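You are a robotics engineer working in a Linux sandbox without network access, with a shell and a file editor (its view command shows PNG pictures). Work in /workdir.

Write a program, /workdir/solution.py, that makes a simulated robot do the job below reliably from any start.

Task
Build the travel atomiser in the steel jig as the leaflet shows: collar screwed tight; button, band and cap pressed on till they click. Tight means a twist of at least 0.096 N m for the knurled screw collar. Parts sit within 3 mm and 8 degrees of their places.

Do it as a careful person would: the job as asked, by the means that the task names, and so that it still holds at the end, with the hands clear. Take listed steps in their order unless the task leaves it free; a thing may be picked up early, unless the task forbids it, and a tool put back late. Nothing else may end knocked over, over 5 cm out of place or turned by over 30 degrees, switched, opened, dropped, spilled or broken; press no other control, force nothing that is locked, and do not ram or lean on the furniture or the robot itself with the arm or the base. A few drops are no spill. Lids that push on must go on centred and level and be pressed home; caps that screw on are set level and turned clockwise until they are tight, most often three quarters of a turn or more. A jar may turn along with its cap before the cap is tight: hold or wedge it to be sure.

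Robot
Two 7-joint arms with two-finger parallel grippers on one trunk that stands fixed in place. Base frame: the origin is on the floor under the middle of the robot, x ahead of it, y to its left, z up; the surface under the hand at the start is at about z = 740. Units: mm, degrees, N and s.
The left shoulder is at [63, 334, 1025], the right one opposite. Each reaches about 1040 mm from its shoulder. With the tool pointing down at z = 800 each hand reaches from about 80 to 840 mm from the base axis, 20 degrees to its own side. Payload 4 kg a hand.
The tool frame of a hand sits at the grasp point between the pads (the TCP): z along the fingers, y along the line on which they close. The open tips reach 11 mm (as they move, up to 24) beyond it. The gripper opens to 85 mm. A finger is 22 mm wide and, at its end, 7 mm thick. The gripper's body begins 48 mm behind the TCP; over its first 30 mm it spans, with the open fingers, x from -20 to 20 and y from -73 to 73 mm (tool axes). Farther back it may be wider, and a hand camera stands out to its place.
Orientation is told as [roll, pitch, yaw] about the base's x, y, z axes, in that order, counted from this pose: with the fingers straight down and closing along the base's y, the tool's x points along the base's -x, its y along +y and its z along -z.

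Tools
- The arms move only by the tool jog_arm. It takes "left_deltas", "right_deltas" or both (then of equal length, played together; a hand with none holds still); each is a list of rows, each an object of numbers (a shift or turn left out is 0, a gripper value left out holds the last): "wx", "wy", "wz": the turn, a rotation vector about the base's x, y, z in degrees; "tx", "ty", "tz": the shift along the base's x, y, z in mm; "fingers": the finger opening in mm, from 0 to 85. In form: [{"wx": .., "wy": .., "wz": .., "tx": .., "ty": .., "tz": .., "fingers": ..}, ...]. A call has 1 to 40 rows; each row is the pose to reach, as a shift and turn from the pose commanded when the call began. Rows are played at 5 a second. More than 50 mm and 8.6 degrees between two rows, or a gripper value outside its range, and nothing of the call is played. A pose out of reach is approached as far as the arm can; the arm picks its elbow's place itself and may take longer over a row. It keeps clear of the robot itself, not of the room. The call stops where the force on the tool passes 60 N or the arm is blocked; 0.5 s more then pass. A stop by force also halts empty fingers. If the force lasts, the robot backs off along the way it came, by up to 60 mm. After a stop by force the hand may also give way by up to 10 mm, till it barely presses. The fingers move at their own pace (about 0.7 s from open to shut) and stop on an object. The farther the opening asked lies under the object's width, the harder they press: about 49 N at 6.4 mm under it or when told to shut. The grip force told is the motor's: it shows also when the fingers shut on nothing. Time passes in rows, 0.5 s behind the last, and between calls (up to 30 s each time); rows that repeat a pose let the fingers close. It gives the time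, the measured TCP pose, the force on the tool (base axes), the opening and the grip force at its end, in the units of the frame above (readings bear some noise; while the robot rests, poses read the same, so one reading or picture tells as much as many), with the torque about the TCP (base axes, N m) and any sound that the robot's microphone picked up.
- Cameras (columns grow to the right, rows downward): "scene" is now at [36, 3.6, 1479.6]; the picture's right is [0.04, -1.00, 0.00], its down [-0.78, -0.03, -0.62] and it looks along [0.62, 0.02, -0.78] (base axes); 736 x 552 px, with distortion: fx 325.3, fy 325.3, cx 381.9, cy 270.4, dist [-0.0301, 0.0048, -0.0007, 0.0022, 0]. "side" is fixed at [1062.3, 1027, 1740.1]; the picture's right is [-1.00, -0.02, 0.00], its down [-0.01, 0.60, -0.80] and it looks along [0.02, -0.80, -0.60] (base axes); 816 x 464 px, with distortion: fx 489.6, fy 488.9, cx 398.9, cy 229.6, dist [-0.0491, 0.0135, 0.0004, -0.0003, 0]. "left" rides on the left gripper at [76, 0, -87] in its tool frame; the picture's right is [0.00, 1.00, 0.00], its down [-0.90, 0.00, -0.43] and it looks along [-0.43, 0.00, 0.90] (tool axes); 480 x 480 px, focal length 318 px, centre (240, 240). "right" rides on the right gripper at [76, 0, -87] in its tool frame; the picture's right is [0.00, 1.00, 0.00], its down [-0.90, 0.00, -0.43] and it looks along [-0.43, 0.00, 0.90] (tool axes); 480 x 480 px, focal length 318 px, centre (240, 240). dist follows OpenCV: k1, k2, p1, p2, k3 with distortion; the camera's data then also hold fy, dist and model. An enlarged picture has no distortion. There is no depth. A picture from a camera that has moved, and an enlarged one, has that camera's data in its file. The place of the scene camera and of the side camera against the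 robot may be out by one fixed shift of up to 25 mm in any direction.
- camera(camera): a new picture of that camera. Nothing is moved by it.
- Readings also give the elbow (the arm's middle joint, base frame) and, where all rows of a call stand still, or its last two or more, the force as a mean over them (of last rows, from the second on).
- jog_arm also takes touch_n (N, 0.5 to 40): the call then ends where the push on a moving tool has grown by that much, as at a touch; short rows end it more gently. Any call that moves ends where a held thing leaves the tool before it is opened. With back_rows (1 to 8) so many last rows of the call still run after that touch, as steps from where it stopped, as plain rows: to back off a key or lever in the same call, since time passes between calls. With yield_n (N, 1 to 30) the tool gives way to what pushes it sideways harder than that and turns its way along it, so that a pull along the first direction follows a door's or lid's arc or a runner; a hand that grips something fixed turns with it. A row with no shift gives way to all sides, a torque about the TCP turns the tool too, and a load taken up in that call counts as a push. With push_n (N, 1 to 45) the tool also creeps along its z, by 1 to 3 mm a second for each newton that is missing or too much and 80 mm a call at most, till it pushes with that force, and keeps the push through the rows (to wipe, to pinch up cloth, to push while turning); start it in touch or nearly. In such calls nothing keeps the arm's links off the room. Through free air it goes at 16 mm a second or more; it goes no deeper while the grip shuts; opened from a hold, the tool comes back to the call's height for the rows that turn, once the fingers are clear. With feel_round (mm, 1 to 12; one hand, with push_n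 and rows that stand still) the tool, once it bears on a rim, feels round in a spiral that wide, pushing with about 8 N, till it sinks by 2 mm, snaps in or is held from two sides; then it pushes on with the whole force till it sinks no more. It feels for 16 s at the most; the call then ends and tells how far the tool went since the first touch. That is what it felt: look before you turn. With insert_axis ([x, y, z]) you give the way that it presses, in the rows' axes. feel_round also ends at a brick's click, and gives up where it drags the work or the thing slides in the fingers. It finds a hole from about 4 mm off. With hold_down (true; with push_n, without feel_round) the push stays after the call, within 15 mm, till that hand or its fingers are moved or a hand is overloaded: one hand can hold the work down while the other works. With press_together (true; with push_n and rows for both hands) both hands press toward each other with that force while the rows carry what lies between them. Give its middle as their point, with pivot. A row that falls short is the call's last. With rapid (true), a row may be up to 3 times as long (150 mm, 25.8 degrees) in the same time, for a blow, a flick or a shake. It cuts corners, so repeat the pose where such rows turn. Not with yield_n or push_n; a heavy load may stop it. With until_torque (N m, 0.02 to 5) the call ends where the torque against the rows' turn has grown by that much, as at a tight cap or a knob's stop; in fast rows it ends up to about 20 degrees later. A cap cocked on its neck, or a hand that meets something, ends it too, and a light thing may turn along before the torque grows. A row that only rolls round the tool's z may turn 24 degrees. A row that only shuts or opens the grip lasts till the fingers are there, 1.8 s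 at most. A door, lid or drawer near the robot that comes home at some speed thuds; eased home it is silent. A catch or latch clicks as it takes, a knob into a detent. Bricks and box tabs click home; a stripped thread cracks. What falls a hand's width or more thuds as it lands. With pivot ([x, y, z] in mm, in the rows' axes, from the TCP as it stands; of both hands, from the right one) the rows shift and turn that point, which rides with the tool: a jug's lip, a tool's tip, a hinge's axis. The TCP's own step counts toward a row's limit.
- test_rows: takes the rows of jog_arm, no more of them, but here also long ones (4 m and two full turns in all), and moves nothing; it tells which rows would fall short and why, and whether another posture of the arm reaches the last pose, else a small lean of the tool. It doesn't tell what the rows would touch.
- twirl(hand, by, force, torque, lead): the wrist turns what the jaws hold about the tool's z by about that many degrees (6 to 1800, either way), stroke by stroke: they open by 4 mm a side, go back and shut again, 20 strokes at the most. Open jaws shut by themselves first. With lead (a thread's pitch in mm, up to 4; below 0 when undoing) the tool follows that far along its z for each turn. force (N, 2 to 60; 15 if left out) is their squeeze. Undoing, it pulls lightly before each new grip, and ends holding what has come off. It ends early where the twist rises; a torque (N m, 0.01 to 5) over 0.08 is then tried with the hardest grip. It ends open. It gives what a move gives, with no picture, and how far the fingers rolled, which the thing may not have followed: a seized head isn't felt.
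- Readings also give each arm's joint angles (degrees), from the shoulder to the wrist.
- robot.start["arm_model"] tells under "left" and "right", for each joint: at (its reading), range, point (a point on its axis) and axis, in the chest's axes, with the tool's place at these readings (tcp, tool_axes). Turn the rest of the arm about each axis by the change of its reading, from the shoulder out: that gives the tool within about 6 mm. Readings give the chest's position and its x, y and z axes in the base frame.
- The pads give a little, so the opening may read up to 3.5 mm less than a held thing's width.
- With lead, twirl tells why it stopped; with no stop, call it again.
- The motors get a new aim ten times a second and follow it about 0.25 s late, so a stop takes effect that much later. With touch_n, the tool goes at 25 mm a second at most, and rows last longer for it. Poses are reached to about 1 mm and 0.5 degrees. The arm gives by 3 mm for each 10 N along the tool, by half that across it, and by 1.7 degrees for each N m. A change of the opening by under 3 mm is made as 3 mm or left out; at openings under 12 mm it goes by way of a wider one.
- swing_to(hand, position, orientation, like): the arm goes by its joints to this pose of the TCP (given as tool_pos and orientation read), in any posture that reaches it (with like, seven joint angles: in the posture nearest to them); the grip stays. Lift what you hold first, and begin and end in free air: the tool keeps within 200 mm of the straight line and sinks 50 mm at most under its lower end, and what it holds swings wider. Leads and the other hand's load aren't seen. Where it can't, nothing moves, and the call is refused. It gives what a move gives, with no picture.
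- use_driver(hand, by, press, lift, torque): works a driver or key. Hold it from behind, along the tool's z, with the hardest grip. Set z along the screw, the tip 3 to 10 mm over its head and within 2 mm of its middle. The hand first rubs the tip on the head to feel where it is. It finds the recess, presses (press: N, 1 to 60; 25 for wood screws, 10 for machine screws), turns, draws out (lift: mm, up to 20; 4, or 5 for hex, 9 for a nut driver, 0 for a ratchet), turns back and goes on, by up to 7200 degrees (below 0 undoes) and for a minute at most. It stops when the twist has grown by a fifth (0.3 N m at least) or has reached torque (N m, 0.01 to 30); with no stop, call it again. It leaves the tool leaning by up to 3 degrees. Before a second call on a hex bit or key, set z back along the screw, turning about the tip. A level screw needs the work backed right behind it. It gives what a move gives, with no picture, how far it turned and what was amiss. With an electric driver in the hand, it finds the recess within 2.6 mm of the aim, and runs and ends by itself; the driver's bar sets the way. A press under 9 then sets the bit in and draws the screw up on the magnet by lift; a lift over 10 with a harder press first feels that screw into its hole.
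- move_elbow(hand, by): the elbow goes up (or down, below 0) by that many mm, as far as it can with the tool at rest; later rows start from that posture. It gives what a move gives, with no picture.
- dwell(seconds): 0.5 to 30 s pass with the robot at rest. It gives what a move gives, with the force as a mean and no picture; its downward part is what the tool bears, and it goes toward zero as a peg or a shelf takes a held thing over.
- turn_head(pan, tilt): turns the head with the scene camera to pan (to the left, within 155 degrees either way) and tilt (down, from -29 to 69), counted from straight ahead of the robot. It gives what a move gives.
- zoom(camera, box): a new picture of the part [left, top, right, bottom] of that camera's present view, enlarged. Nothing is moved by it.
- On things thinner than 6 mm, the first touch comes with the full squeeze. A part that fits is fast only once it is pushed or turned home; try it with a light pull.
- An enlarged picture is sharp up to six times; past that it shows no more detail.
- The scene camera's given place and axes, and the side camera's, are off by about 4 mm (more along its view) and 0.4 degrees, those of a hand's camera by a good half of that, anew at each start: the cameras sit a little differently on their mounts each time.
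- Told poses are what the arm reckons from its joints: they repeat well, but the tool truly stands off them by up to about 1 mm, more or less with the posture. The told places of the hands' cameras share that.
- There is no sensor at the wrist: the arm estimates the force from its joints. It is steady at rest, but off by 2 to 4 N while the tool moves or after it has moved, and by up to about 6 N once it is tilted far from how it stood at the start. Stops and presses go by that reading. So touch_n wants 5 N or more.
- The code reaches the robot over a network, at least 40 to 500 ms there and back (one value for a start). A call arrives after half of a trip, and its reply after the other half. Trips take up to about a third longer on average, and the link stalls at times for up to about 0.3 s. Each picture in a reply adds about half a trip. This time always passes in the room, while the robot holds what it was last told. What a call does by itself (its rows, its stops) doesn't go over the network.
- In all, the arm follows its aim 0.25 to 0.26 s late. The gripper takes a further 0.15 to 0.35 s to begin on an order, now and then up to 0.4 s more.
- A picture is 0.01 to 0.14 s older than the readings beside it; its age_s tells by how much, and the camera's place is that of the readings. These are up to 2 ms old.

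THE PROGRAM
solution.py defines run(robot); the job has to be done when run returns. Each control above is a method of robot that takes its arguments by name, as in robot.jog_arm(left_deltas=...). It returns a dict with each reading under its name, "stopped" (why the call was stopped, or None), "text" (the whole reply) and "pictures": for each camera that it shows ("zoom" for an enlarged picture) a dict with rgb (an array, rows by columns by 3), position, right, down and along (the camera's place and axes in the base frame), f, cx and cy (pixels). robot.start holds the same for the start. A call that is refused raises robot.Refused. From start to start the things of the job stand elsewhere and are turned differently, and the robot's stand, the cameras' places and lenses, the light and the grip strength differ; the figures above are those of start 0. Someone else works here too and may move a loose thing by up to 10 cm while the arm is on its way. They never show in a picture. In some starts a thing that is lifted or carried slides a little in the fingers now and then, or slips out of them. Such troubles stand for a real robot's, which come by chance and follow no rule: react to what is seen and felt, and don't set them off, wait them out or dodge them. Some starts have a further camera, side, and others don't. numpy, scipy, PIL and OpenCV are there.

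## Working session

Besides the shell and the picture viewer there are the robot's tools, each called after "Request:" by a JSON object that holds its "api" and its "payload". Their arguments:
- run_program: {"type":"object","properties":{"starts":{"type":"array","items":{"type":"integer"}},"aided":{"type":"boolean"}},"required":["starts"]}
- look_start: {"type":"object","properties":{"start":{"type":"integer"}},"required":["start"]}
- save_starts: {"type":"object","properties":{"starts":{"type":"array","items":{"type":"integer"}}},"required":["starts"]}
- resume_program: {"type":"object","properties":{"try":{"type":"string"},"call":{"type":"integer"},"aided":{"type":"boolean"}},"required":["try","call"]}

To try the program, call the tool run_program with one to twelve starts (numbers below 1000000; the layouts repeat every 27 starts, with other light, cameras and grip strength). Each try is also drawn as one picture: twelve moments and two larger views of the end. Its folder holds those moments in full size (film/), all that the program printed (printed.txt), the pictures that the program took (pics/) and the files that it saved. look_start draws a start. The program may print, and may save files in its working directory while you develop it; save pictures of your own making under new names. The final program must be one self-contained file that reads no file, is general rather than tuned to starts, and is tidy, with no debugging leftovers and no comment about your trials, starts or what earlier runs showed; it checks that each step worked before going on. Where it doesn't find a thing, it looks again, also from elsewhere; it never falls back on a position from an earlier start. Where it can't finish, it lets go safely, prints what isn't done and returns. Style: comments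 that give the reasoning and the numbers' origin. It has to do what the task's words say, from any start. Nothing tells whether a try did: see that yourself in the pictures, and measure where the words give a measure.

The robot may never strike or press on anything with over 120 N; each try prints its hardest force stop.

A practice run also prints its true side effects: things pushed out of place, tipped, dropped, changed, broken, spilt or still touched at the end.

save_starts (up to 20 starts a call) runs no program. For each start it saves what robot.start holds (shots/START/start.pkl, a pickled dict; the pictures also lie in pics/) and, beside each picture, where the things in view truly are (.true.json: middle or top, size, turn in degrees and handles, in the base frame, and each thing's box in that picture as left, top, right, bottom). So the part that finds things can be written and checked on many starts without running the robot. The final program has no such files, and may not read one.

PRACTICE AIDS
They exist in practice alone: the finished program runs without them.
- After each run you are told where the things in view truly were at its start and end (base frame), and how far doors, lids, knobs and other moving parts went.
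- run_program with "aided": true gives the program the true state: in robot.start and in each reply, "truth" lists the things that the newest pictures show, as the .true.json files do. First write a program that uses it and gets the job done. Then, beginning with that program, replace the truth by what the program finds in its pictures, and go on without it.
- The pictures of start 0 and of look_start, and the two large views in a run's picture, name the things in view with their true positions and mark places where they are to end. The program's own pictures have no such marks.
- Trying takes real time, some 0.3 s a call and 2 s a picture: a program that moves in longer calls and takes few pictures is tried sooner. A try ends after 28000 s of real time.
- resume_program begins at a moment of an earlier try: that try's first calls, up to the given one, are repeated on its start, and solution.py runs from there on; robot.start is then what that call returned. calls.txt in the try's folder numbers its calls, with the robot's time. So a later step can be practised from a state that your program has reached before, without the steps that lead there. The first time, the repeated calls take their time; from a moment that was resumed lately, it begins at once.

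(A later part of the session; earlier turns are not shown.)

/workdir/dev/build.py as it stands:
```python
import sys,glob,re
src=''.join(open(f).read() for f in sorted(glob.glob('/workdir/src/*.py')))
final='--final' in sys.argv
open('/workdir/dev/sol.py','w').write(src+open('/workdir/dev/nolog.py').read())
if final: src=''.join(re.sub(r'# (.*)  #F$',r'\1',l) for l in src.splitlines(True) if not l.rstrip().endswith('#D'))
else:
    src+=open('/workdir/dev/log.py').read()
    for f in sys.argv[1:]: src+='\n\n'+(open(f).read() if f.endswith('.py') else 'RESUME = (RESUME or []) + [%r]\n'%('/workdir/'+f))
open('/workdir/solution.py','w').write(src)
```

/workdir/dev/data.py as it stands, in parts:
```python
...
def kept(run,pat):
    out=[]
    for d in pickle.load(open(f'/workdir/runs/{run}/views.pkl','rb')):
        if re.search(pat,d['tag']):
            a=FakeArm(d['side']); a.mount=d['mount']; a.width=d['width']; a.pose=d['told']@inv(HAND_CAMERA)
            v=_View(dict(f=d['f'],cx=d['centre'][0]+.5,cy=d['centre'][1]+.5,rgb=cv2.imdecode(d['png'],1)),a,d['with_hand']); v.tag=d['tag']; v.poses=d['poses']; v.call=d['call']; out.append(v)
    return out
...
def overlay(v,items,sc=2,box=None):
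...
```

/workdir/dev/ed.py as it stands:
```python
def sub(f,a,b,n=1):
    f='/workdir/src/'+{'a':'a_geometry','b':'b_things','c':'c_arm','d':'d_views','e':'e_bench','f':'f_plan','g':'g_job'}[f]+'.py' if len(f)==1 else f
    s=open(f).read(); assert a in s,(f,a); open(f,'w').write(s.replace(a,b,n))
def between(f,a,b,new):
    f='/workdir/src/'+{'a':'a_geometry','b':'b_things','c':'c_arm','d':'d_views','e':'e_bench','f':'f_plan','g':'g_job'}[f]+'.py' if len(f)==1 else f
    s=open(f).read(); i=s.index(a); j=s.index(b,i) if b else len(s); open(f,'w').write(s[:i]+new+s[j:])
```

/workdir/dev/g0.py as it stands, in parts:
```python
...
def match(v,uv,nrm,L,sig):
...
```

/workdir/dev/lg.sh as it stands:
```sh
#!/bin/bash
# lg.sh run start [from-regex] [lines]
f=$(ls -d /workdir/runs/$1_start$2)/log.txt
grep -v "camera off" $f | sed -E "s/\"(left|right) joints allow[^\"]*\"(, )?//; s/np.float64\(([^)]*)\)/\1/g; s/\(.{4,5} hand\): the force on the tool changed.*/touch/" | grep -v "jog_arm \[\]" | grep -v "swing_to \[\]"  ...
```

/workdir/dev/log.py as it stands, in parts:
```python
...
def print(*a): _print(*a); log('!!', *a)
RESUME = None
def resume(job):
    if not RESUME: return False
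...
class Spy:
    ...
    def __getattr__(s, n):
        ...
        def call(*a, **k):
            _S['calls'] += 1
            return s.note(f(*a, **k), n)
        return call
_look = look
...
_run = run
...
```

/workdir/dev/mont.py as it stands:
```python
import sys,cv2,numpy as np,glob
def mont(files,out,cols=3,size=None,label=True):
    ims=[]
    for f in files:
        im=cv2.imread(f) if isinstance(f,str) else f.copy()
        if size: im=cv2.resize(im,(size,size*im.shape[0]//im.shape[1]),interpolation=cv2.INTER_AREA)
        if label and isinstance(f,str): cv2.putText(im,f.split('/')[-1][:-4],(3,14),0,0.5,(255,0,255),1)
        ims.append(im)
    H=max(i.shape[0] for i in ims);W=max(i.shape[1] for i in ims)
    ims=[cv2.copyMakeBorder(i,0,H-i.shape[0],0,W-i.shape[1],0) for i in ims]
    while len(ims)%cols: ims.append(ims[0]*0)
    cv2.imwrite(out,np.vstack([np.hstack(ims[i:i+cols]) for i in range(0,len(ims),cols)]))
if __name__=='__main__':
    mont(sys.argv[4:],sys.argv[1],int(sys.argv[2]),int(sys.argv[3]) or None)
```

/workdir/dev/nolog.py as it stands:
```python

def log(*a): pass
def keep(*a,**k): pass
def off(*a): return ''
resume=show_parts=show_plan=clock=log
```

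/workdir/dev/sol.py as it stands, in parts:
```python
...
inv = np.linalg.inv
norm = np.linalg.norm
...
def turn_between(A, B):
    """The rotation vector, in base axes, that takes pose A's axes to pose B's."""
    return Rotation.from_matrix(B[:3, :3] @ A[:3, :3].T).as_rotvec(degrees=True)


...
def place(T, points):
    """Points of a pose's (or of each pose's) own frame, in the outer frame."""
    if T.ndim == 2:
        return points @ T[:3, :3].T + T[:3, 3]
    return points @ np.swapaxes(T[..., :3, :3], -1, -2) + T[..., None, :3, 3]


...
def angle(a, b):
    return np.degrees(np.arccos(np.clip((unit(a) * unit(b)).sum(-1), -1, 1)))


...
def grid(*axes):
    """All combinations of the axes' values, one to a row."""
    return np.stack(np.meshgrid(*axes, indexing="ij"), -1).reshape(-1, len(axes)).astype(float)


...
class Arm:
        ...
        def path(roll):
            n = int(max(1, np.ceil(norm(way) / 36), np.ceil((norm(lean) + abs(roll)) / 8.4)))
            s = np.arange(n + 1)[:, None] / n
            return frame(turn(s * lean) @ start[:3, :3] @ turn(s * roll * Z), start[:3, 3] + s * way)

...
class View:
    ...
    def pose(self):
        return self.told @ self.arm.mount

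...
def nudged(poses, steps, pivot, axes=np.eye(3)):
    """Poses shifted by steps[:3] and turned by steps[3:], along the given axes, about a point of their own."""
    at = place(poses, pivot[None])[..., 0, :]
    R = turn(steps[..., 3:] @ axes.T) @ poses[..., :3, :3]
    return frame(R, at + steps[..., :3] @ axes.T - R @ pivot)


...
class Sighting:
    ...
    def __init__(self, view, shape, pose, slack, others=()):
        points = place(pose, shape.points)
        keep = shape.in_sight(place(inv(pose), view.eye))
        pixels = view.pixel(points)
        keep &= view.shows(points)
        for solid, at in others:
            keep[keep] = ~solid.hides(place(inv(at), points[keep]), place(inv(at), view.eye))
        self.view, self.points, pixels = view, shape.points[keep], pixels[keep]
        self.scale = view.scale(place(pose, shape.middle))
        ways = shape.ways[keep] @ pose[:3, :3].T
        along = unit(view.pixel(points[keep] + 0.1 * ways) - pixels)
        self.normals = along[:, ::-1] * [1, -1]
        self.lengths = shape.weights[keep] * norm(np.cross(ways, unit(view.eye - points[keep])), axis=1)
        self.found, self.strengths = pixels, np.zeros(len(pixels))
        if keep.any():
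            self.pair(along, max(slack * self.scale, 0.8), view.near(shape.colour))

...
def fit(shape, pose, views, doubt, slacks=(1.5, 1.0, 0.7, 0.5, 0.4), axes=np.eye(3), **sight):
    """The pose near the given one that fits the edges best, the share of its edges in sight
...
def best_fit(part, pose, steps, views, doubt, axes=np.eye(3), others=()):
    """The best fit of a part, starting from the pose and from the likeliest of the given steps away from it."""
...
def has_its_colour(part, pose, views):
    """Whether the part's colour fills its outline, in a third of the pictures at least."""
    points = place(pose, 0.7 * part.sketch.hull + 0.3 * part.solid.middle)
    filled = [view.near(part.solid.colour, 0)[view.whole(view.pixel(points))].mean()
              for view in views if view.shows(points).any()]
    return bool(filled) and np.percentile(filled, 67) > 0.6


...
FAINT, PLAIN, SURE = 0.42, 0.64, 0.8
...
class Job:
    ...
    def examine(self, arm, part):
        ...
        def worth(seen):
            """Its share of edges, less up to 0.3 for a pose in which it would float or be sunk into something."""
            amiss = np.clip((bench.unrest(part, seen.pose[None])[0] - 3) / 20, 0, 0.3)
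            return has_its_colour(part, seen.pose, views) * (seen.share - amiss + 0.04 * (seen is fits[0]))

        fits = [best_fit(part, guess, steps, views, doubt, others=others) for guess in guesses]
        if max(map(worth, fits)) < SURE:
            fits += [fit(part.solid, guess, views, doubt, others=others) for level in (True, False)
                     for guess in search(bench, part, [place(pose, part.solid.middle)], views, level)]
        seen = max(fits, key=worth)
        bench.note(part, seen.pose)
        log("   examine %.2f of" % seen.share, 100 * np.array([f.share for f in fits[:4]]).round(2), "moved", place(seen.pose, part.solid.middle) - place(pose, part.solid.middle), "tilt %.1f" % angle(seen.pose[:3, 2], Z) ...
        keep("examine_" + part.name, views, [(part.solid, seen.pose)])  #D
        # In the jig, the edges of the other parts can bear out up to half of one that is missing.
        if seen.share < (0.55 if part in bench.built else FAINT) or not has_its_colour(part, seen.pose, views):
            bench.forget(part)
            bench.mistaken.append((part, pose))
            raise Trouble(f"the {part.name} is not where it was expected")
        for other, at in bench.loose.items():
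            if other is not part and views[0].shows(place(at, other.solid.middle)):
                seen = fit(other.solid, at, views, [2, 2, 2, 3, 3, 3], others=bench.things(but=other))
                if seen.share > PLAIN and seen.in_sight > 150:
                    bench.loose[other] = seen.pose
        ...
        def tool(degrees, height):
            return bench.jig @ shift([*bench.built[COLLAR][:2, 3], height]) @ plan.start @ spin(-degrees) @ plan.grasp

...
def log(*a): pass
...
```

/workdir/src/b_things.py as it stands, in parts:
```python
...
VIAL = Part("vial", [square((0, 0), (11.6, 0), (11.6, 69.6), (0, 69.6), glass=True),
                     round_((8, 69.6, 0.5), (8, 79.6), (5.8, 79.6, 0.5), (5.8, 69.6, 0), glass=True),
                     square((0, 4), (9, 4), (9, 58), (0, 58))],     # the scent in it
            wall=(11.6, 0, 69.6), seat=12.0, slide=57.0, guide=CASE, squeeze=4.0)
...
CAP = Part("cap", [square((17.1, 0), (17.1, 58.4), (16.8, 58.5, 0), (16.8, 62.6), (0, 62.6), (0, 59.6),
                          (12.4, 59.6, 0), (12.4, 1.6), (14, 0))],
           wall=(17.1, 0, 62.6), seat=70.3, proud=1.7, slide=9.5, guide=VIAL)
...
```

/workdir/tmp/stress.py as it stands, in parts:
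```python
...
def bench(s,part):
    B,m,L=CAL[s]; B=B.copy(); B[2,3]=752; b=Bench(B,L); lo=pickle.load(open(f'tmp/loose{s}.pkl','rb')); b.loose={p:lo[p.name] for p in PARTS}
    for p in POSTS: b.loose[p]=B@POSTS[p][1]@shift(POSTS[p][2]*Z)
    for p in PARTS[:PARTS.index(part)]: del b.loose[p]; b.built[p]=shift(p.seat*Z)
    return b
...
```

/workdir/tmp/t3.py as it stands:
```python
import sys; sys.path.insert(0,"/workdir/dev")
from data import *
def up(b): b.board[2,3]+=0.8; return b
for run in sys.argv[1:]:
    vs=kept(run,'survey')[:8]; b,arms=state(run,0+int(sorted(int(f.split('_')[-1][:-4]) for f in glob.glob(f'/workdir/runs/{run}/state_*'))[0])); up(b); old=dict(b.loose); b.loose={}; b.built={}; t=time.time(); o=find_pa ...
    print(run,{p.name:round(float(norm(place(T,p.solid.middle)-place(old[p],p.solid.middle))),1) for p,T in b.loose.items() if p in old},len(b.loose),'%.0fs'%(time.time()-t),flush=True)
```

```bash
cd /workdir; export OMP_NUM_THREADS=1 OPENBLAS_NUM_THREADS=1; cat > dev/shares.py <<'EOF'
import re,glob,sys,collections,numpy as np
D=collections.defaultdict(list)
for f in sorted(sum([glob.glob('/workdir/runs/%s_start*/log.txt'%r) for r in sys.argv[1:]],[])):
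    part=None
    for l in open(f):
        m=re.match(r'== (.*?) \d',l)
        if m: part=m.group(1)
        m=re.match(r'\s+(examine|held|hover) ([\d.]+).*?(ERR \[(.*?)\]|$)',l)
        if m:
            e=np.linalg.norm([float(x) for x in m.group(4).split()]) if m.group(4) else 0
            D[m.group(1),part,bool(e<3.5)].append(float(m.group(2)))
for k in sorted(D): print(k,len(D[k]),np.sort(D[k])[:6] if k[2] else np.sort(D[k])[::-1][:8],'med',np.median(D[k]).round(2))
EOF
python dev/shares.py 026; cat > tmp/t5.py <<'EOF'
import sys; sys.path.insert(0,"/workdir/dev")
from data import *
ims=[]
for run,d,r in (('026_start3',[2,.2,4],[-.5,12.5,.1]),('026_start1',[1.4,-.4,5.9],[-1.6,19.9,-1])):
    v=kept(run,'held_cap')[0]; pp=inv(v.tool)@v.poses[0]
    true=v.tool@nudged(pp,-np.array(d+r),CAP.solid.middle)
    f=fit(CAP.solid,true,[v],[1,.3,2.5,1,5,1],axes=v.tool[:3,:3])
    slides=grid(np.arange(-8,9,2),[0],np.arange(-10,11,2),[0],np.arange(-40,41,5),[0])
    b=best_fit(CAP,true,slides,[v],[1,0.3,2.5,1,5,1],v.tool[:3,:3])
    print(run,'%.2f'%f.share,'%.2f'%b.share,place(b.pose,CAP.solid.middle)-place(true,CAP.solid.middle),turn_between(true,b.pose)@v.tool[:3,:3],'tilt',angle(b.pose[:3,2],Z))
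    ims+=[overlay(v,[(CAP.solid,true)],1),overlay(v,[(CAP.solid,b.pose)],1)]
cv2.imwrite('tmp/a.png',np.hstack(ims))
EOF
python tmp/t5.py
```

```text
('examine', 'band', True) 10 [0.93 0.95 0.95 0.95 0.96 0.97] med 0.96
('examine', 'button', True) 21 [0.91 0.91 0.92 0.92 0.93 0.93] med 0.93
('examine', 'cap', True) 11 [0.82 0.84 0.84 0.87 0.89 0.93] med 0.93
('examine', 'case', True) 15 [0.77 0.85 0.89 0.9  0.9  0.91] med 0.93
('examine', 'collar', True) 17 [0.85 0.87 0.9  0.9  0.9  0.94] med 0.95
('examine', 'neck seal', True) 15 [0.64 0.93 0.96 0.97 0.97 0.97] med 0.98
('examine', 'pump', False) 4 [0.76 0.7  0.69 0.66] med 0.7
('examine', 'pump', True) 18 [0.8  0.83 0.84 0.84 0.86 0.89] med 0.94
('examine', 'sleeve', True) 6 [0.93 0.95 0.96 0.97 0.98 0.98] med 0.96
('examine', 'vial', True) 14 [0.67 0.68 0.69 0.72 0.72 0.78] med 0.79
('held', 'band', True) 3 [0.97 0.97 0.99] med 0.97
('held', 'button', True) 4 [0.86 0.91 0.93 0.98] med 0.92
('held', 'cap', False) 44 [1.   1.   1.   0.99 0.98 0.98 0.98 0.98] med 0.95
('held', 'cap', True) 3 [0.92 0.98 0.99] med 0.98
('held', 'case', True) 7 [0.8  0.91 0.93 0.96 0.97 0.97] med 0.96
('held', 'collar', True) 4 [0.9  0.96 0.97 0.99] med 0.96
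('held', 'neck seal', True) 6 [0.82 0.87 0.88 0.92 0.92 0.94] med 0.9
('held', 'pump', False) 3 [0.82 0.75 0.75] med 0.75
('held', 'pump', True) 35 [0.77 0.78 0.78 0.78 0.79 0.79] med 0.83
('held', 'sleeve', True) 3 [0.96 0.97 0.99] med 0.97
('held', 'vial', True) 7 [0.75 0.76 0.8  0.82 0.84 0.84] med 0.82
('hover', 'band', True) 4 [0.98 0.98 0.99 0.99] med 0.98
('hover', 'button', True) 4 [0.82 0.85 0.9  0.91] med 0.88
('hover', 'cap', True) 7 [0.95 0.95 0.95 0.96 0.98 0.98] med 0.96
('hover', 'case', True) 8 [0.79 0.93 0.94 0.94 0.96 0.96] med 0.95
('hover', 'collar', True) 5 [0.02 0.81 0.88 0.9  0.91] med 0.88
('hover', 'neck seal', True) 8 [0.75 0.97 0.97 0.98 0.98 0.98] med 0.98
('hover', 'pump', True) 12 [0.6  0.66 0.82 0.84 0.86 0.89] med 0.9
('hover', 'sleeve', True) 3 [0.91 0.94 0.96] med 0.94
('hover', 'vial', True) 8 [0.57 0.74 0.74 0.75 0.75 0.75] med 0.75
026_start3 0.80 0.88 [-0.22 -2.02 -3.65] [ 0.19 12.49  0.35] tilt 12.873500489621458
026_start1 0.76 0.76 [0.07 0.13 0.5 ] [0.34 1.06 0.2 ] tilt 91.07601033024048
```

View /workdir/tmp/a.png

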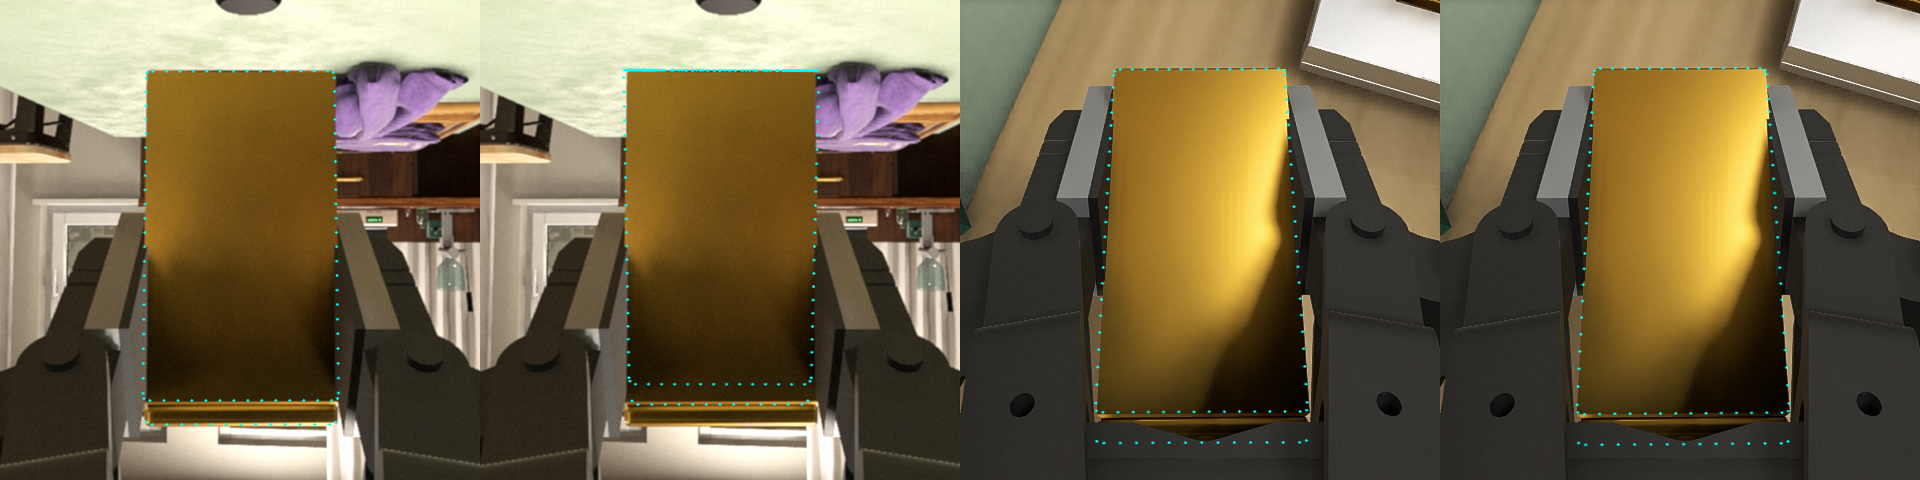

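```bash
cd /workdir; export OMP_NUM_THREADS=1 OPENBLAS_NUM_THREADS=1; cat > tmp/e1.py <<'EOF'
import sys; sys.path.insert(0,'/workdir/dev')
from ed import *
sub('d','''        self.found, self.strengths = pixels, np.zeros(len(pixels))
''','''        if isinstance(shape, Solid):
            # Edges that fall together in the picture, as those of a face seen edge-on, count
            # only once: a square of 3 mm holds no more than its diagonal.
            _, cell = np.unique(np.floor(pixels / (3 * self.scale)) @ [1, 1e4], return_inverse=True)
            self.lengths *= 4.2 / np.maximum(np.bincount(cell, self.lengths), 4.2)[cell]
        self.found, self.strengths = pixels, np.zeros(len(pixels))
''')
sub('g','''        if seen.share < (0.55 if part in bench.built else FAINT) or not has_its_colour(part, seen.pose, views):''','''        if credit < (FAINT if part is VIAL and part in bench.loose else 0.55):''')
sub('g','''        seen = max(fits, key=worth)
''','''        seen = max(fits, key=worth)
        credit = worth(seen)
''')
sub('g','''        # In the jig, the edges of the other parts can bear out up to half of one that is missing.
''','''        # Other edges can bear out up to half of a part that is missing. The glass shows faintly.
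''')
EOF
python tmp/e1.py; python dev/build.py; python tmp/t5.py; python tmp/t3.py 025_start18 025_start2 > tmp/o1 & python tmp/t3.py 025_start7 025_start12 > tmp/o2; wait; cat tmp/o1 tmp/o2;  for s in 1 3 12; do grep "^==" runs/026_start$s/log.txt | cut -c1-28 | tr '\n' ';' | cut -c1-700; echo; done
```

```text
026_start3 0.79 0.79 [ 0.02  0.05 -0.38] [0.09 1.51 0.18] tilt 1.8946128311632093
026_start1 0.76 0.76 [0.08 0.13 0.5 ] [0.34 1.05 0.2 ] tilt 91.06950091983447
025_start18 {'neck seal': 0.1, 'pump': 0.3, 'cap': 0.3, 'collar': 0.0, 'case': 0.1, 'band': 0.0, 'sleeve': 0.2, 'button': 0.2, 'vial': 0.0} 9 57s
025_start2 {'cap': 0.3, 'neck seal': 0.1, 'button': 0.1, 'pump': 0.1, 'collar': 0.2, 'case': 0.2, 'sleeve': 0.0, 'band': 0.1, 'vial': 0.0} 9 35s
025_start7 {'cap': 0.1, 'neck seal': 0.1, 'case': 0.0, 'sleeve': 0.0, 'collar': 0.0, 'pump': 0.2, 'button': 0.2, 'band': 0.1, 'vial': 0.0} 9 64s
025_start12 {'cap': 0.2, 'neck seal': 0.1, 'button': 0.3, 'pump': 0.1, 'case': 0.4, 'band': 1.2, 'collar': 0.1, 'sleeve': 0.2, 'vial': 0.0} 9 32s
== case 0 call 43 t 64 real ;== case 0 call 72 t 135 real;== vial 0 call 81 t 146 real;== vial 0 call 109 t 207 rea;== neck seal 0 call 118 t 21;== neck seal 0 call 145 t 25;== pump 0 call 155 t 272 rea;== pump 1 call 215 t 351 rea;== pump 1 call 292 t 481 rea;== pump 2 call 335 t 545 rea;== pump 3 call 344 t 558 rea;== pump 3 call 396 t 670 rea;

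== case 0 call 41 t 69 real ;== case 0 call 66 t 145 real;== vial 0 call 75 t 158 real;== vial 0 call 103 t 221 rea;== neck seal 0 call 111 t 23;== neck seal 0 call 138 t 28;== pump 0 call 147 t 294 rea;== pump 0 call 175 t 346 rea;== collar 0 call 184 t 359 r;== collar 0 call 210 t 412 r;== collar 0 call 286 t 627 r;== collar 0 call 363 t 846 r;== collar 0 call 440 t 1063 ;== collar 0 call 516 t 1279 ;== collar 0 call 544 t 1341 ;== button 0 call 553 t 1354 ;== button 0 call 580 t 1401 ;== button 0 call 604 t 1436 ;== sleeve 0 call 614 t 1449 ;== sleeve 0 call 641 t 1508 ;== band 0 call 649 t 1519 re;== band 0 call 677 t 1568 re;== band 0 call 697 t 1604 re;== cap 0 call 706 t 1616 rea;== c

== case 0 call 42 t 71 real ;== case 1 call 59 t 132 real;== case 1 call 115 t 228 rea;== vial 0 call 123 t 240 rea;== vial 0 call 151 t 310 rea;== vial 0 call 176 t 363 rea;== neck seal 0 call 185 t 37;== neck seal 0 call 213 t 42;== pump 0 call 222 t 434 rea;== pump 0 call 247 t 477 rea;== collar 0 call 256 t 489 r;== collar 0 call 284 t 540 r;== collar 0 call 338 t 679 r;== button 0 call 347 t 691 r;== button 0 call 380 t 758 r;== button 0 call 410 t 804 r;== button 0 call 440 t 843 r;== button 0 call 470 t 883 r;== button 0 call 500 t 922 r;== button 0 call 531 t 965 r;== button 0 call 563 t 1009 ;== button 0 call 593 t 1050 ;== button 0 call 624 t 1091 ;== button 0 call 654 t 1130 ;== b
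```

```bash
cd /workdir; python - <<'EOF'
import sys; sys.path.insert(0,'/workdir/dev')
from ed import *
sub('/workdir/dev/log.py',"            _S['calls'] += 1\n","            _S['calls'] += 1\n            if time.time() - _S['t0'] > LIMIT: raise TimeoutError('dev limit')\n")
sub('/workdir/dev/log.py',"RESUME = None\n","RESUME = None; LIMIT = 2900\n")
EOF
echo "LIMIT = 900" > tmp/lim.py; python dev/build.py runs/026_start12/state_284.pkl tmp/lim.py; grep -n "^28[3-5]" runs/026_start12/calls.txt | cut -c1-150
```

```text
283:283 538.4 s jog_arm
284:284 539.7 s jog_arm
285:285 540.1 s test_rows
```

Request:
{"api": "resume_program", "payload": {"try": "026_start12", "call": 284, "aided": true}}

```text
start 12: the program ran to its end; ended at 660 s after 50 calls; force stops 0; side effects: none; picture: runs/027_start12/film.png
truly, at the start (base frame, mm): square atomiser case middle [704.0, -180.0, 783.0], turned 11.0 degrees; square refill vial middle [556.0, 138.0, 763.0], turned -174.0 degrees; neck seal middle [765.0, -160.0, 764.0], turned 90.0 degrees; atomiser pump middle [660.0, 110.0, 795.0], turned 90.0 degrees; leather case sleeve middle [634.0, -31.0, 768.0], turned -139.0 degrees; knurled screw collar middle [716.0, -256.0, 761.0], turned 126.0 degrees; spray button middle [659.0, 176.0, 747.0], turned -49.0 degrees; copper trim band middle [625.0, -294.0, 752.0], turned 130.0 degrees; tall atomiser cap middle [610.0, -219.0, 769.0], turned -19.0 degrees; atomiser leaflet middle [437.0, -34.0, 873.0], turned 92.0 degrees; atomiser parts board middle [705.0, -60.0, 777.0], turned 90.0 degrees; steel atomiser jig middle [735.0, -60.0, 764.0], turned 90.0 degrees
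truly, at the end (base frame, mm): square atomiser case middle [735.0, -59.0, 791.0], turned -2.0 degrees; square refill vial middle [735.0, -59.0, 804.0], turned 85.0 degrees; atomiser pump middle [735.0, -59.0, 830.0], turned 68.0 degrees; leather case sleeve middle [634.0, -31.0, 768.0], turned -139.0 degrees; knurled screw collar middle [735.0, -59.0, 847.0], turned 177.0 degrees; spray button middle [659.0, 176.0, 747.0], turned -49.0 degrees; copper trim band middle [625.0, -294.0, 752.0], turned 129.0 degrees; tall atomiser cap middle [610.0, -219.0, 769.0], turned -15.0 degrees; steel atomiser jig middle [735.0, -59.0, 764.0], turned 90.0 degrees; atomiser parts board middle [705.0, -60.0, 777.0], turned 90.0 degrees; atomiser leaflet middle [437.0, -34.0, 873.0], turned 92.0 degrees
CRASH ^^^^^^^^^
  File "solution.py", line 494, in play
    self.read(self.robot.jog_arm(**self.rows(chunk, fingers), **guard))
              ~~~~~~~~~~~~~~~~~~^^^^^^^^^^^^^^^^^^^^^^^^^^^^^^^^^^^^^^
  File "solution.py", line 2068, in call
    if time.time() - _S['t0'] > LIMIT: raise TimeoutError('dev limit')
                                       ^^^^^^^^^^^^^^^^^^^^^^^^^^^^^^^
TimeoutError: dev limit
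```

```bash
cd /workdir; dev/lg.sh 027 12 . 40 170
```

```text
== collar 0 call 284 t 540 real 638 cpu 1
 examine 0.97 of [97.] moved [1.5 1. 1.4] tilt 0.2 ERR [ 0.4 -1.2 1.1] tilt 0 IN [1.5 0.9 7.4] 4.2
 plan screw collar 0.5 right w 23 pitch 16 [ 5.8 0. 27.4]
 jig 1.00 419 [ 0.3 -0. 0. ] -0.1
 case 0.90 273 [0.4 0.5 0. ] -0.2
 vial 0.73 99 [0.8 0.7 0. ] 0.2
 neck seal 0.00 0 [0.5 0.5 0. ] 4.0
 pump 0.93 74 [0.9 0.9 0. ] 3.3
 collar 0.98 141 [1.4 1. 7.4] 4.2
 stroke 0 w 22.8 0.05 TRUE [736.0, -59.0] [843.0, 861.0] tilt 0 yaw -71.0
 stroke 1 w 22.8 -0.1 TRUE [736.0, -59.0] [842.0, 860.0] tilt 0 yaw -176.0
 stroke 2 w 22.8 -0.17 TRUE [735.0, -59.0] [841.0, 859.0] tilt 0 yaw 80.0
 stroke 3 w 22.8 -0.11 TRUE [735.0, -59.0] [841.0, 859.0] tilt 0 yaw -25.0
 stroke 4 w 22.8 0.05 TRUE [735.0, -59.0] [840.0, 858.0] tilt 0 yaw -128.0
 stroke 5 w 22.0 -0.04 TRUE [735.0, -59.0] [840.0, 858.0] tilt 0 yaw 131.0
 stroke 6 w 22.0 -0.13 TRUE [735.0, -59.0] [839.0, 857.0] tilt 0 yaw 26.0
 stroke 7 w 22.4 0.03 TRUE [736.0, -59.0] [839.0, 857.0] tilt 0 yaw -78.0
 stroke 8 w 22.8 -0.02 TRUE [735.0, -59.0] [838.0, 856.0] tilt 0 yaw 177.0
Traceback (most recent call last):
 File "solution.py", line 2077, in run
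 try: _run(Spy(robot))
 ~~~~^^^^^^^^^^^^
 File "solution.py", line 2002, in run
 job.work()
 ~~~~~~~~^^
 File "solution.py", line 1990, in work
 self.fit_part(part)
 ~~~~~~~~~~~~~^^^^^^
 File "solution.py", line 1961, in fit_part
 if self.advance(part, tally):
 ~~~~~~~~~~~~^^^^^^^^^^^^^
 File "solution.py", line 1945, in advance
 tally["fast"] = self.screw_tight()
 ~~~~~~~~~~~~~~~~^^
 File "solution.py", line 1911, in screw_tight
 arm.play(line(arm.aim, tool(STROKE / 2, height), 100) + arc(STROKE / 2, 0, height), plan.width + 2 * PLAY)
 ~~~~~~~~^^^^^^^^^^^^^^^^^^^^^^^^^^^^^^^^^^^^^^^^^^^^^^^^^^^^^^^^^^^^^^^^^^^^^^^^^^^^^^^^^^^^^^^^^^^^^^^^^^
 File "solution.py", line 494, in play
 self.read(self.robot.jog_arm(**self.rows(chunk, fingers), **guard))
 ~~~~~~~~~~~~~~~~~~^^^^^^^^^^^^^^^^^^^^^^^^^^^^^^^^^^^^^^
```

```bash
cd /workdir; python - <<'EOF'
import sys; sys.path.insert(0,'/workdir/dev')
from ed import *
sub('/workdir/dev/log.py',"    try: _run(Spy(robot))","    _S['t0'] = time.time()\n    try: _run(Spy(robot))")
EOF
echo "LIMIT = 1300" > tmp/lim.py; python dev/build.py runs/026_start12/state_284.pkl tmp/lim.py
```

```text
(no output)
```

Request:
{"api": "resume_program", "payload": {"try": "026_start12", "call": 284, "aided": true}}

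```text
start 12: the program ran to its end; ended at 1238 s after 427 calls; force stops 0; side effects: none; picture: runs/028_start12/film.png
truly, at the start (base frame, mm): square atomiser case middle [704.0, -180.0, 783.0], turned 11.0 degrees; square refill vial middle [556.0, 138.0, 763.0], turned -174.0 degrees; neck seal middle [765.0, -160.0, 764.0], turned 90.0 degrees; atomiser pump middle [660.0, 110.0, 795.0], turned 90.0 degrees; leather case sleeve middle [634.0, -31.0, 768.0], turned -139.0 degrees; knurled screw collar middle [716.0, -256.0, 761.0], turned 126.0 degrees; spray button middle [659.0, 176.0, 747.0], turned -49.0 degrees; copper trim band middle [625.0, -294.0, 752.0], turned 130.0 degrees; tall atomiser cap middle [610.0, -219.0, 769.0], turned -19.0 degrees; atomiser leaflet middle [437.0, -34.0, 873.0], turned 92.0 degrees; atomiser parts board middle [705.0, -60.0, 777.0], turned 90.0 degrees; steel atomiser jig middle [735.0, -60.0, 764.0], turned 90.0 degrees
truly, at the end (base frame, mm): square atomiser case middle [741.0, -57.0, 791.0], turned 0.0 degrees; square refill vial middle [742.0, -57.0, 804.0], turned 90.0 degrees; atomiser pump middle [742.0, -57.0, 830.0], turned 68.0 degrees; leather case sleeve middle [636.0, -30.0, 768.0], turned -139.0 degrees; knurled screw collar middle [742.0, -57.0, 846.0], turned 34.0 degrees; spray button middle [742.0, -56.0, 872.0], turned 44.0 degrees; copper trim band middle [626.0, -295.0, 752.0], turned 127.0 degrees; tall atomiser cap middle [612.0, -218.0, 769.0], turned -11.0 degrees
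Stopped: the button could not be fitted.
Not done: button, sleeve, band, cap.
```

```bash
cd /workdir; dev/lg.sh 028 12 "stroke 9" 66 330 | grep -v "case 0\|vial 0\|neck seal 0"
```

```text
 stroke 9 w 22.8 0.1 TRUE [736.0, -59.0] [837.0, 855.0] tilt 0 yaw 69.0
 stroke 10 w 22.4 0.2 TRUE [737.0, -60.0] [837.0, 856.0] tilt 1 yaw 28.0
 twirl ['fingers rolled: 2.0', 'strokes: 2', 'stopped: the twist at the wrist rose to the torque asked for'] 34.4
== collar 0 call 348 t 703 real 246 cpu 3
 examine 0.96 of [96.] moved [-2. 0.7 1.2] tilt 0.0 ERR [ 0.5 -1.4 1.1] tilt 0 IN [-0.6 1.7 1.2] -7.4
== button 0 call 357 t 717 real 258 cpu 3
 examine 0.93 of [93. 82.] moved [-0.6 -0.7 0.3] tilt 0.6 ERR [ 0.3 -0.3 -0.4] tilt 0
 plan jig button 1.5 left w 14 pitch 30 [-9.2 0. 28. ]
 hover 0.94 93 [-0.2 -0.1 0. ]
 grip short 0.4 w 14.0 [-0.5 2.9 1.3]
 jig 0.94 333 [ 1. 0.5 -0.1] -0.2
 pump 0.49 72 [ 0.6 0.8 -0. ] 3.3
 held 0.97 74 [0.1 0.2 0.2] [ 0.7 -1.9 0.6] w 14.0 ERR [-0.5 -1.1 0.5] tilt 1
 in short 2.7 (0, 0, 0) [-0.9 -0.4 5.6] w 14.0 TRUE [737.0, -61.0] [868.0, 883.0] tilt 1 yaw 45.0
 held 0.97 78 [-0. 0. 0.1] [0.3 0.3 0.1] w 14.0 ERR [-0.3 -0.3 0.4] tilt 1
 in short 3.9 (1.2, 0, 0) [ 0.2 -0.6 6. ] w 14.0 TRUE [738.0, -60.0] [870.0, 884.0] tilt 1 yaw 46.0
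 held 0.98 79 [-0. -0.1 0.2] [-0. 1.2 0. ] w 14.0 ERR [ 0.5 -0.5 -0.3] tilt 1
 in short 0.0 (-1.2, 0, 0) [-1.1 1.1 3.1] w 14.0 TRUE [736.0, -60.0] [865.0, 881.0] tilt 7 yaw 38.0
== button 0 call 395 t 789 real 341 cpu 10
 examine 0.90 of [90.] moved [-0.7 0.6 -0.5] tilt 0.5 ERR [ 0.4 -1. 0.3] tilt 0 IN [-0.7 0.6 1.5] 1.8
 plan press button 0.6 right w 0 pitch 12 [ 1.7 0.5 39.2]
 jig 0.94 455 [-1.3 -0.1 0.1] 0.2
 pump 0.52 18 [ 0.3 0.8 -0. ] 3.3
 collar 0.99 92 [-0.2 0.4 -0. ] -7.4
 button 0.42 13 [-0. 0.7 1.5] 1.8
 press [0.2 0.5 2. ] z 9.5 [0.1 0.4] [-0.1 -0.4 -3. ]
 press [-0.2 1.2 5. ] z 9.3 [0.3 0.1] [-0.3 -0.5 -5.8]
 press [-0.8 0.4 7.6] z 8.6 [-0. 0.] [-0.3 -0.4 -8.1]
 press [-2.3 -0.5 11.4] z 7.7 [0.2 0.6] [ -0.5 -1. -10.2]
 press [-1.6 -0.3 13.7] z 7.5 [0.1 0.2] [ -0.8 -1.3 -13. ]
 press [-2.2 -0.2 16.4] z 7.3 [0.4 0.2] [ -1.3 -1.5 -15.8]
 press [-2.2 -0.1 18.1] z 7.2 [0.4 0.4] [ -1.9 -2. -18.7]
 press [-2.6 0.2 21.1] z 7.0 [0.7 0.3] [ -2.7 -2.3 -21.5]
 press [-2. 0.3 23.9] z 6.8 [0.3 0.4] [ -3.2 -2.7 -24.3]
 > 423 jog_arm ['stopped in row 10 (right hand): the arm was blocked; the commanded pose is now the measured one']
 pushed ['t: 837.1', 'stops so far: 1', 'stopped in row 10 (right hand): the arm was blocked; the commanded pose is now the measured one'] [1.4 0.5 0.8]
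 pressed short 3.0 [-1.7 -0.2 5. ] 0 TRUE [738.0, -58.0] [865.0, 879.0] tilt 1 yaw 37.0
 after [-0.7 -0.2 -4. ] [-0.1 0.7 -0.4]
== button 0 call 425 t 839 real 409 cpu 11
 examine 0.93 of [93.] moved [ 2.7 0.8 -0. ] tilt 0.5 ERR [ 0.4 -1.2 1.2] tilt 1 IN [2.6 1.5 2.3] 3.9
 plan press button 0.6 right w 0 pitch 12 [ 1.7 0.5 39.2]
 jig 0.94 474 [ 0.5 -0.1 0.1] -0.1
 pump 0.12 9 [ 0.1 0.7 -0. ] 3.3
 collar 0.98 88 [ 1.3 1. -0. ] -7.4
 button 0.24 12 [1.4 1. 2.3] 3.9
 press [-0.5 0.3 2.6] z 9.5 [0. 0.4] [-0. -0.4 -2.1]
 press [-0.9 0. 4.8] z 9.3 [0.1 0.2] [-0.2 -0.5 -4.9]
 press [-1.2 0.1 7. ] z 8.6 [-0.5 -0. ] [ 0.2 -0.5 -7.2]
 press [-3.3 0.2 9.5] z 8.2 [0.4 0.4] [-0.4 -0.8 -9.8]
 press [-3.3 0.2 12.1] z 7.7 [0.1 0.5] [ -0.8 -1.3 -12.3]
 press [-3.7 0.5 15.4] z 7.4 [-0.1 0.4] [ -1.1 -1.6 -15. ]
 press [-4.2 0.4 18.6] z 7.3 [0.1 0.2] [ -1.6 -1.7 -17.9]
 press [-3.8 0.1 20.4] z 7.2 [-0.2 0.2] [ -1.8 -1.9 -20.8]
 press [-4.6 -0.4 23.5] z 7.1 [0.1 0.4] [ -2.3 -2.2 -23.7]
 > 451 jog_arm ['stopped in row 10 (right hand): the arm was blocked; the commanded pose is now the measured one']
 pushed ['t: 875.6', 'stops so far: 2', 'stopped in row 10 (right hand): the arm was blocked; the commanded pose is now the measured one'] [1.4 0.2 0.3]
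 pressed short 2.1 [-0.7 0.3 5. ] 0 TRUE [740.0, -58.0] [865.0, 879.0] tilt 1 yaw 35.0
```

```bash
cd /workdir; for s in 7 18 3; do echo "--- $s"; dev/lg.sh 026 $s "== button" 400 130 | sed '/== sleeve/,$d' | grep "in short\|press\|examine"; done; dev/lg.sh 028 12 . 900 200 | grep "pressed\|pushed" | cut -c1-110 | awk 'NR%2==0' ; tail -3 runs/028_start12/printed.txt; python dev/mont.py tmp/m.png 4 480 $(ls runs/028_start12/*examine_button* | sed -n '3,4p;7,8p')
```

```text
--- 7
 examine 0.93 of [93. 78.] moved [-0. 0.3 1.9] tilt 0.3 ERR [ 0.1 -1. 0.2] tilt 0
 in short -0.3 (0, 0, 0) [ 1.4 -0.7 3. ] w 14.0 TRUE [685.0, 42.0] [865.0, 880.0] tilt 1
 examine 0.93 of [93. 79.] moved [ 0.4 -0. -0. ] tilt 0.4 ERR [-0.1 -0.3 0.4] tilt 0 IN [ 0.5 -0. 2. ] 0.4
 plan press button 0.2 left w 0 pitch 8 [ 3.1 -1.8 39. ]
 press [ 0.8 -1. 4.4] z 0.1 [0.5 0.1]
 press [ 0.7 -1. 7.3] z -0.2 [0.2 0.1]
 press [ 0.2 -0.8 9. ] z -0.9 [0.2 0.1]
 press [-0.5 -0.3 12.6] z -1.2 [ 0.5 -0.3]
 press [-0.3 0. 14.9] z -1.6 [ 0.4 -0.5]
 press [ 0. -0.1 17.7] z -1.7 [ 0.6 -0.5]
 press [-0.3 0.1 20.8] z -1.9 [ 0.8 -0.4]
 press [ 0.4 0.3 24. ] z -2.0 [ 0.4 -0.3]
 press [ 0. 0.6 27.2] z -2.1 [ 0.6 -0.4]
 pressed short 2.1 [ 0.2 -0.2 29.2] 1 TRUE [686.0, 40.0] [863.0, 878.0] tilt 3
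 examine 0.93 of [93. 78.] moved [ 0.7 -1. -0.7] tilt 0.9 ERR [-0.4 -0.1 0.6] tilt 1 IN [ 1. -0.9 1.2] 0.6
--- 18
 examine 0.91 of [91. 81.] moved [-0.1 1.5 3.4] tilt 0.7 ERR [ 0.8 -0.6 1. ] tilt 0
 in short 0.5 (0, 0, 0) [ 0.6 -0.3 6.2] w 14.0 TRUE [616.0, 9.0] [865.0, 879.0] tilt 0
 examine 0.94 of [94. 84.] moved [0.3 0.3 1. ] tilt 0.1 ERR [ 0.5 -0.7 1.6] tilt 0 IN [-0.3 -0.3 3. ] 2.2
 plan press button 0.0 left w 0 pitch 0 [ 0. 0. 38.2]
 press [-1.3 -0.1 1.6] z -1.5 [ 0.2 -0.2]
 press [-1.2 -0.1 6. ] z -1.8 [-0.2 -0.3]
 press [-1.5 -0.3 8.6] z -1.9 [0.2 0.2]
 press [-1.9 -0.2 12.8] z -2.4 [ 0.2 -0.1]
 press [-1.8 -0.1 16.7] z -2.6 [ 0.2 -0.2]
 press [-1.8 0.1 20.2] z -2.8 [ 0.3 -0.9]
 press [-1.3 -0.1 24. ] z -3.1 [ 0. -0.7]
 pressed short 0.5 [-2.3 -0.6 26.4] 1 TRUE [616.0, 10.0] [863.0, 877.0] tilt 0
 examine 0.97 of [97. 81.] moved [-0.3 0.1 -2.3] tilt 0.1 ERR [-0.2 -0.2 0.1] tilt 0 IN [-1.1 0.4 0.6] 3.7
--- 3
 examine 0.92 of [92. 78.] moved [-0.4 0.2 -0.5] tilt 0.1 ERR [-0.1 0.9 -0.6] tilt 0
 in short 0.3 (0, 0, 0) [ 1.1 -0.3 4. ] w 14.0 TRUE [685.0, -109.0] [866.0, 880.0] tilt 0
 examine 0.91 of [91. 79.] moved [0.6 0.3 0.1] tilt 0.9 ERR [-0.1 0.1 -0.7] tilt 1 IN [0.7 0.3 2.1] 0.1
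 plan press button 0.0 right w 0 pitch 4 [ 5.3 0. 38.7]
 press [-1.9 -0.3 3.6] z -0.1 [0.5 0.3]
 press [-1.4 -0.9 5.5] z -0.4 [-0.2 0.1]
 press [-0.3 -0.6 9.1] z -0.7 [0.3 0.1]
 press [-0.5 -0.4 12.5] z -1.1 [0.8 0.4]
 press [ 0. -0.8 16.5] z -1.7 [ 0.4 -0.3]
 press [-0.5 -0.2 19.9] z -2.1 [0.5 0.2]
 pressed short 1.9 [-0.8 -0.8 22.1] 1 TRUE [686.0, -109.0] [863.0, 878.0] tilt 5
 examine 0.92 of [92. 81.] moved [ 1.1 0. -1.5] tilt 0.3 ERR [-0.3 1. -0.3] tilt 0 IN [1.4 0.6 0.7] 6.9
 pressed short 3.0 [-1.7 -0.2 5. ] 0 TRUE [738.0, -58.0] [865.0, 879.0] tilt 1 yaw 37.0
 pressed short 2.1 [-0.7 0.3 5. ] 0 TRUE [740.0, -58.0] [865.0, 879.0] tilt 1 yaw 35.0
 pressed short 2.2 [-1.2 0.7 2.9] 0 TRUE [739.0, -57.0] [865.0, 879.0] tilt 1 yaw 36.0
 pressed short 1.8 [0.1 0.2 4.3] 0 TRUE [740.0, -57.0] [865.0, 879.0] tilt 0 yaw 37.0
 pressed short 2.3 [ 0. -0.8 4.9] 0 TRUE [741.0, -56.0] [865.0, 879.0] tilt 0 yaw 38.0
 pressed short 2.4 [ 0.1 -1.8 3.1] 0 TRUE [742.0, -56.0] [865.0, 879.0] tilt 1 yaw 38.0
 pressed short 1.9 [-0.7 -0.6 5.4] 0 TRUE [742.0, -56.0] [865.0, 879.0] tilt 1 yaw 40.0
 pressed short 2.0 [-0.4 -1.5 3.3] 0 TRUE [742.0, -57.0] [865.0, 879.0] tilt 0 yaw 40.0
 pressed short 2.4 [-2.1 -0.4 4.5] 0 TRUE [743.0, -56.0] [865.0, 879.0] tilt 0 yaw 42.0
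 pressed short 2.4 [-0.5 -1.1 4.6] 0 TRUE [743.0, -56.0] [865.0, 879.0] tilt 0 yaw 43.0
 pressed short 2.4 [-1.6 -1.6 4.6] 0 TRUE [743.0, -56.0] [865.0, 879.0] tilt 0 yaw 44.0
Stopped: the button could not be fitted.
Not done: button, sleeve, band, cap.
```

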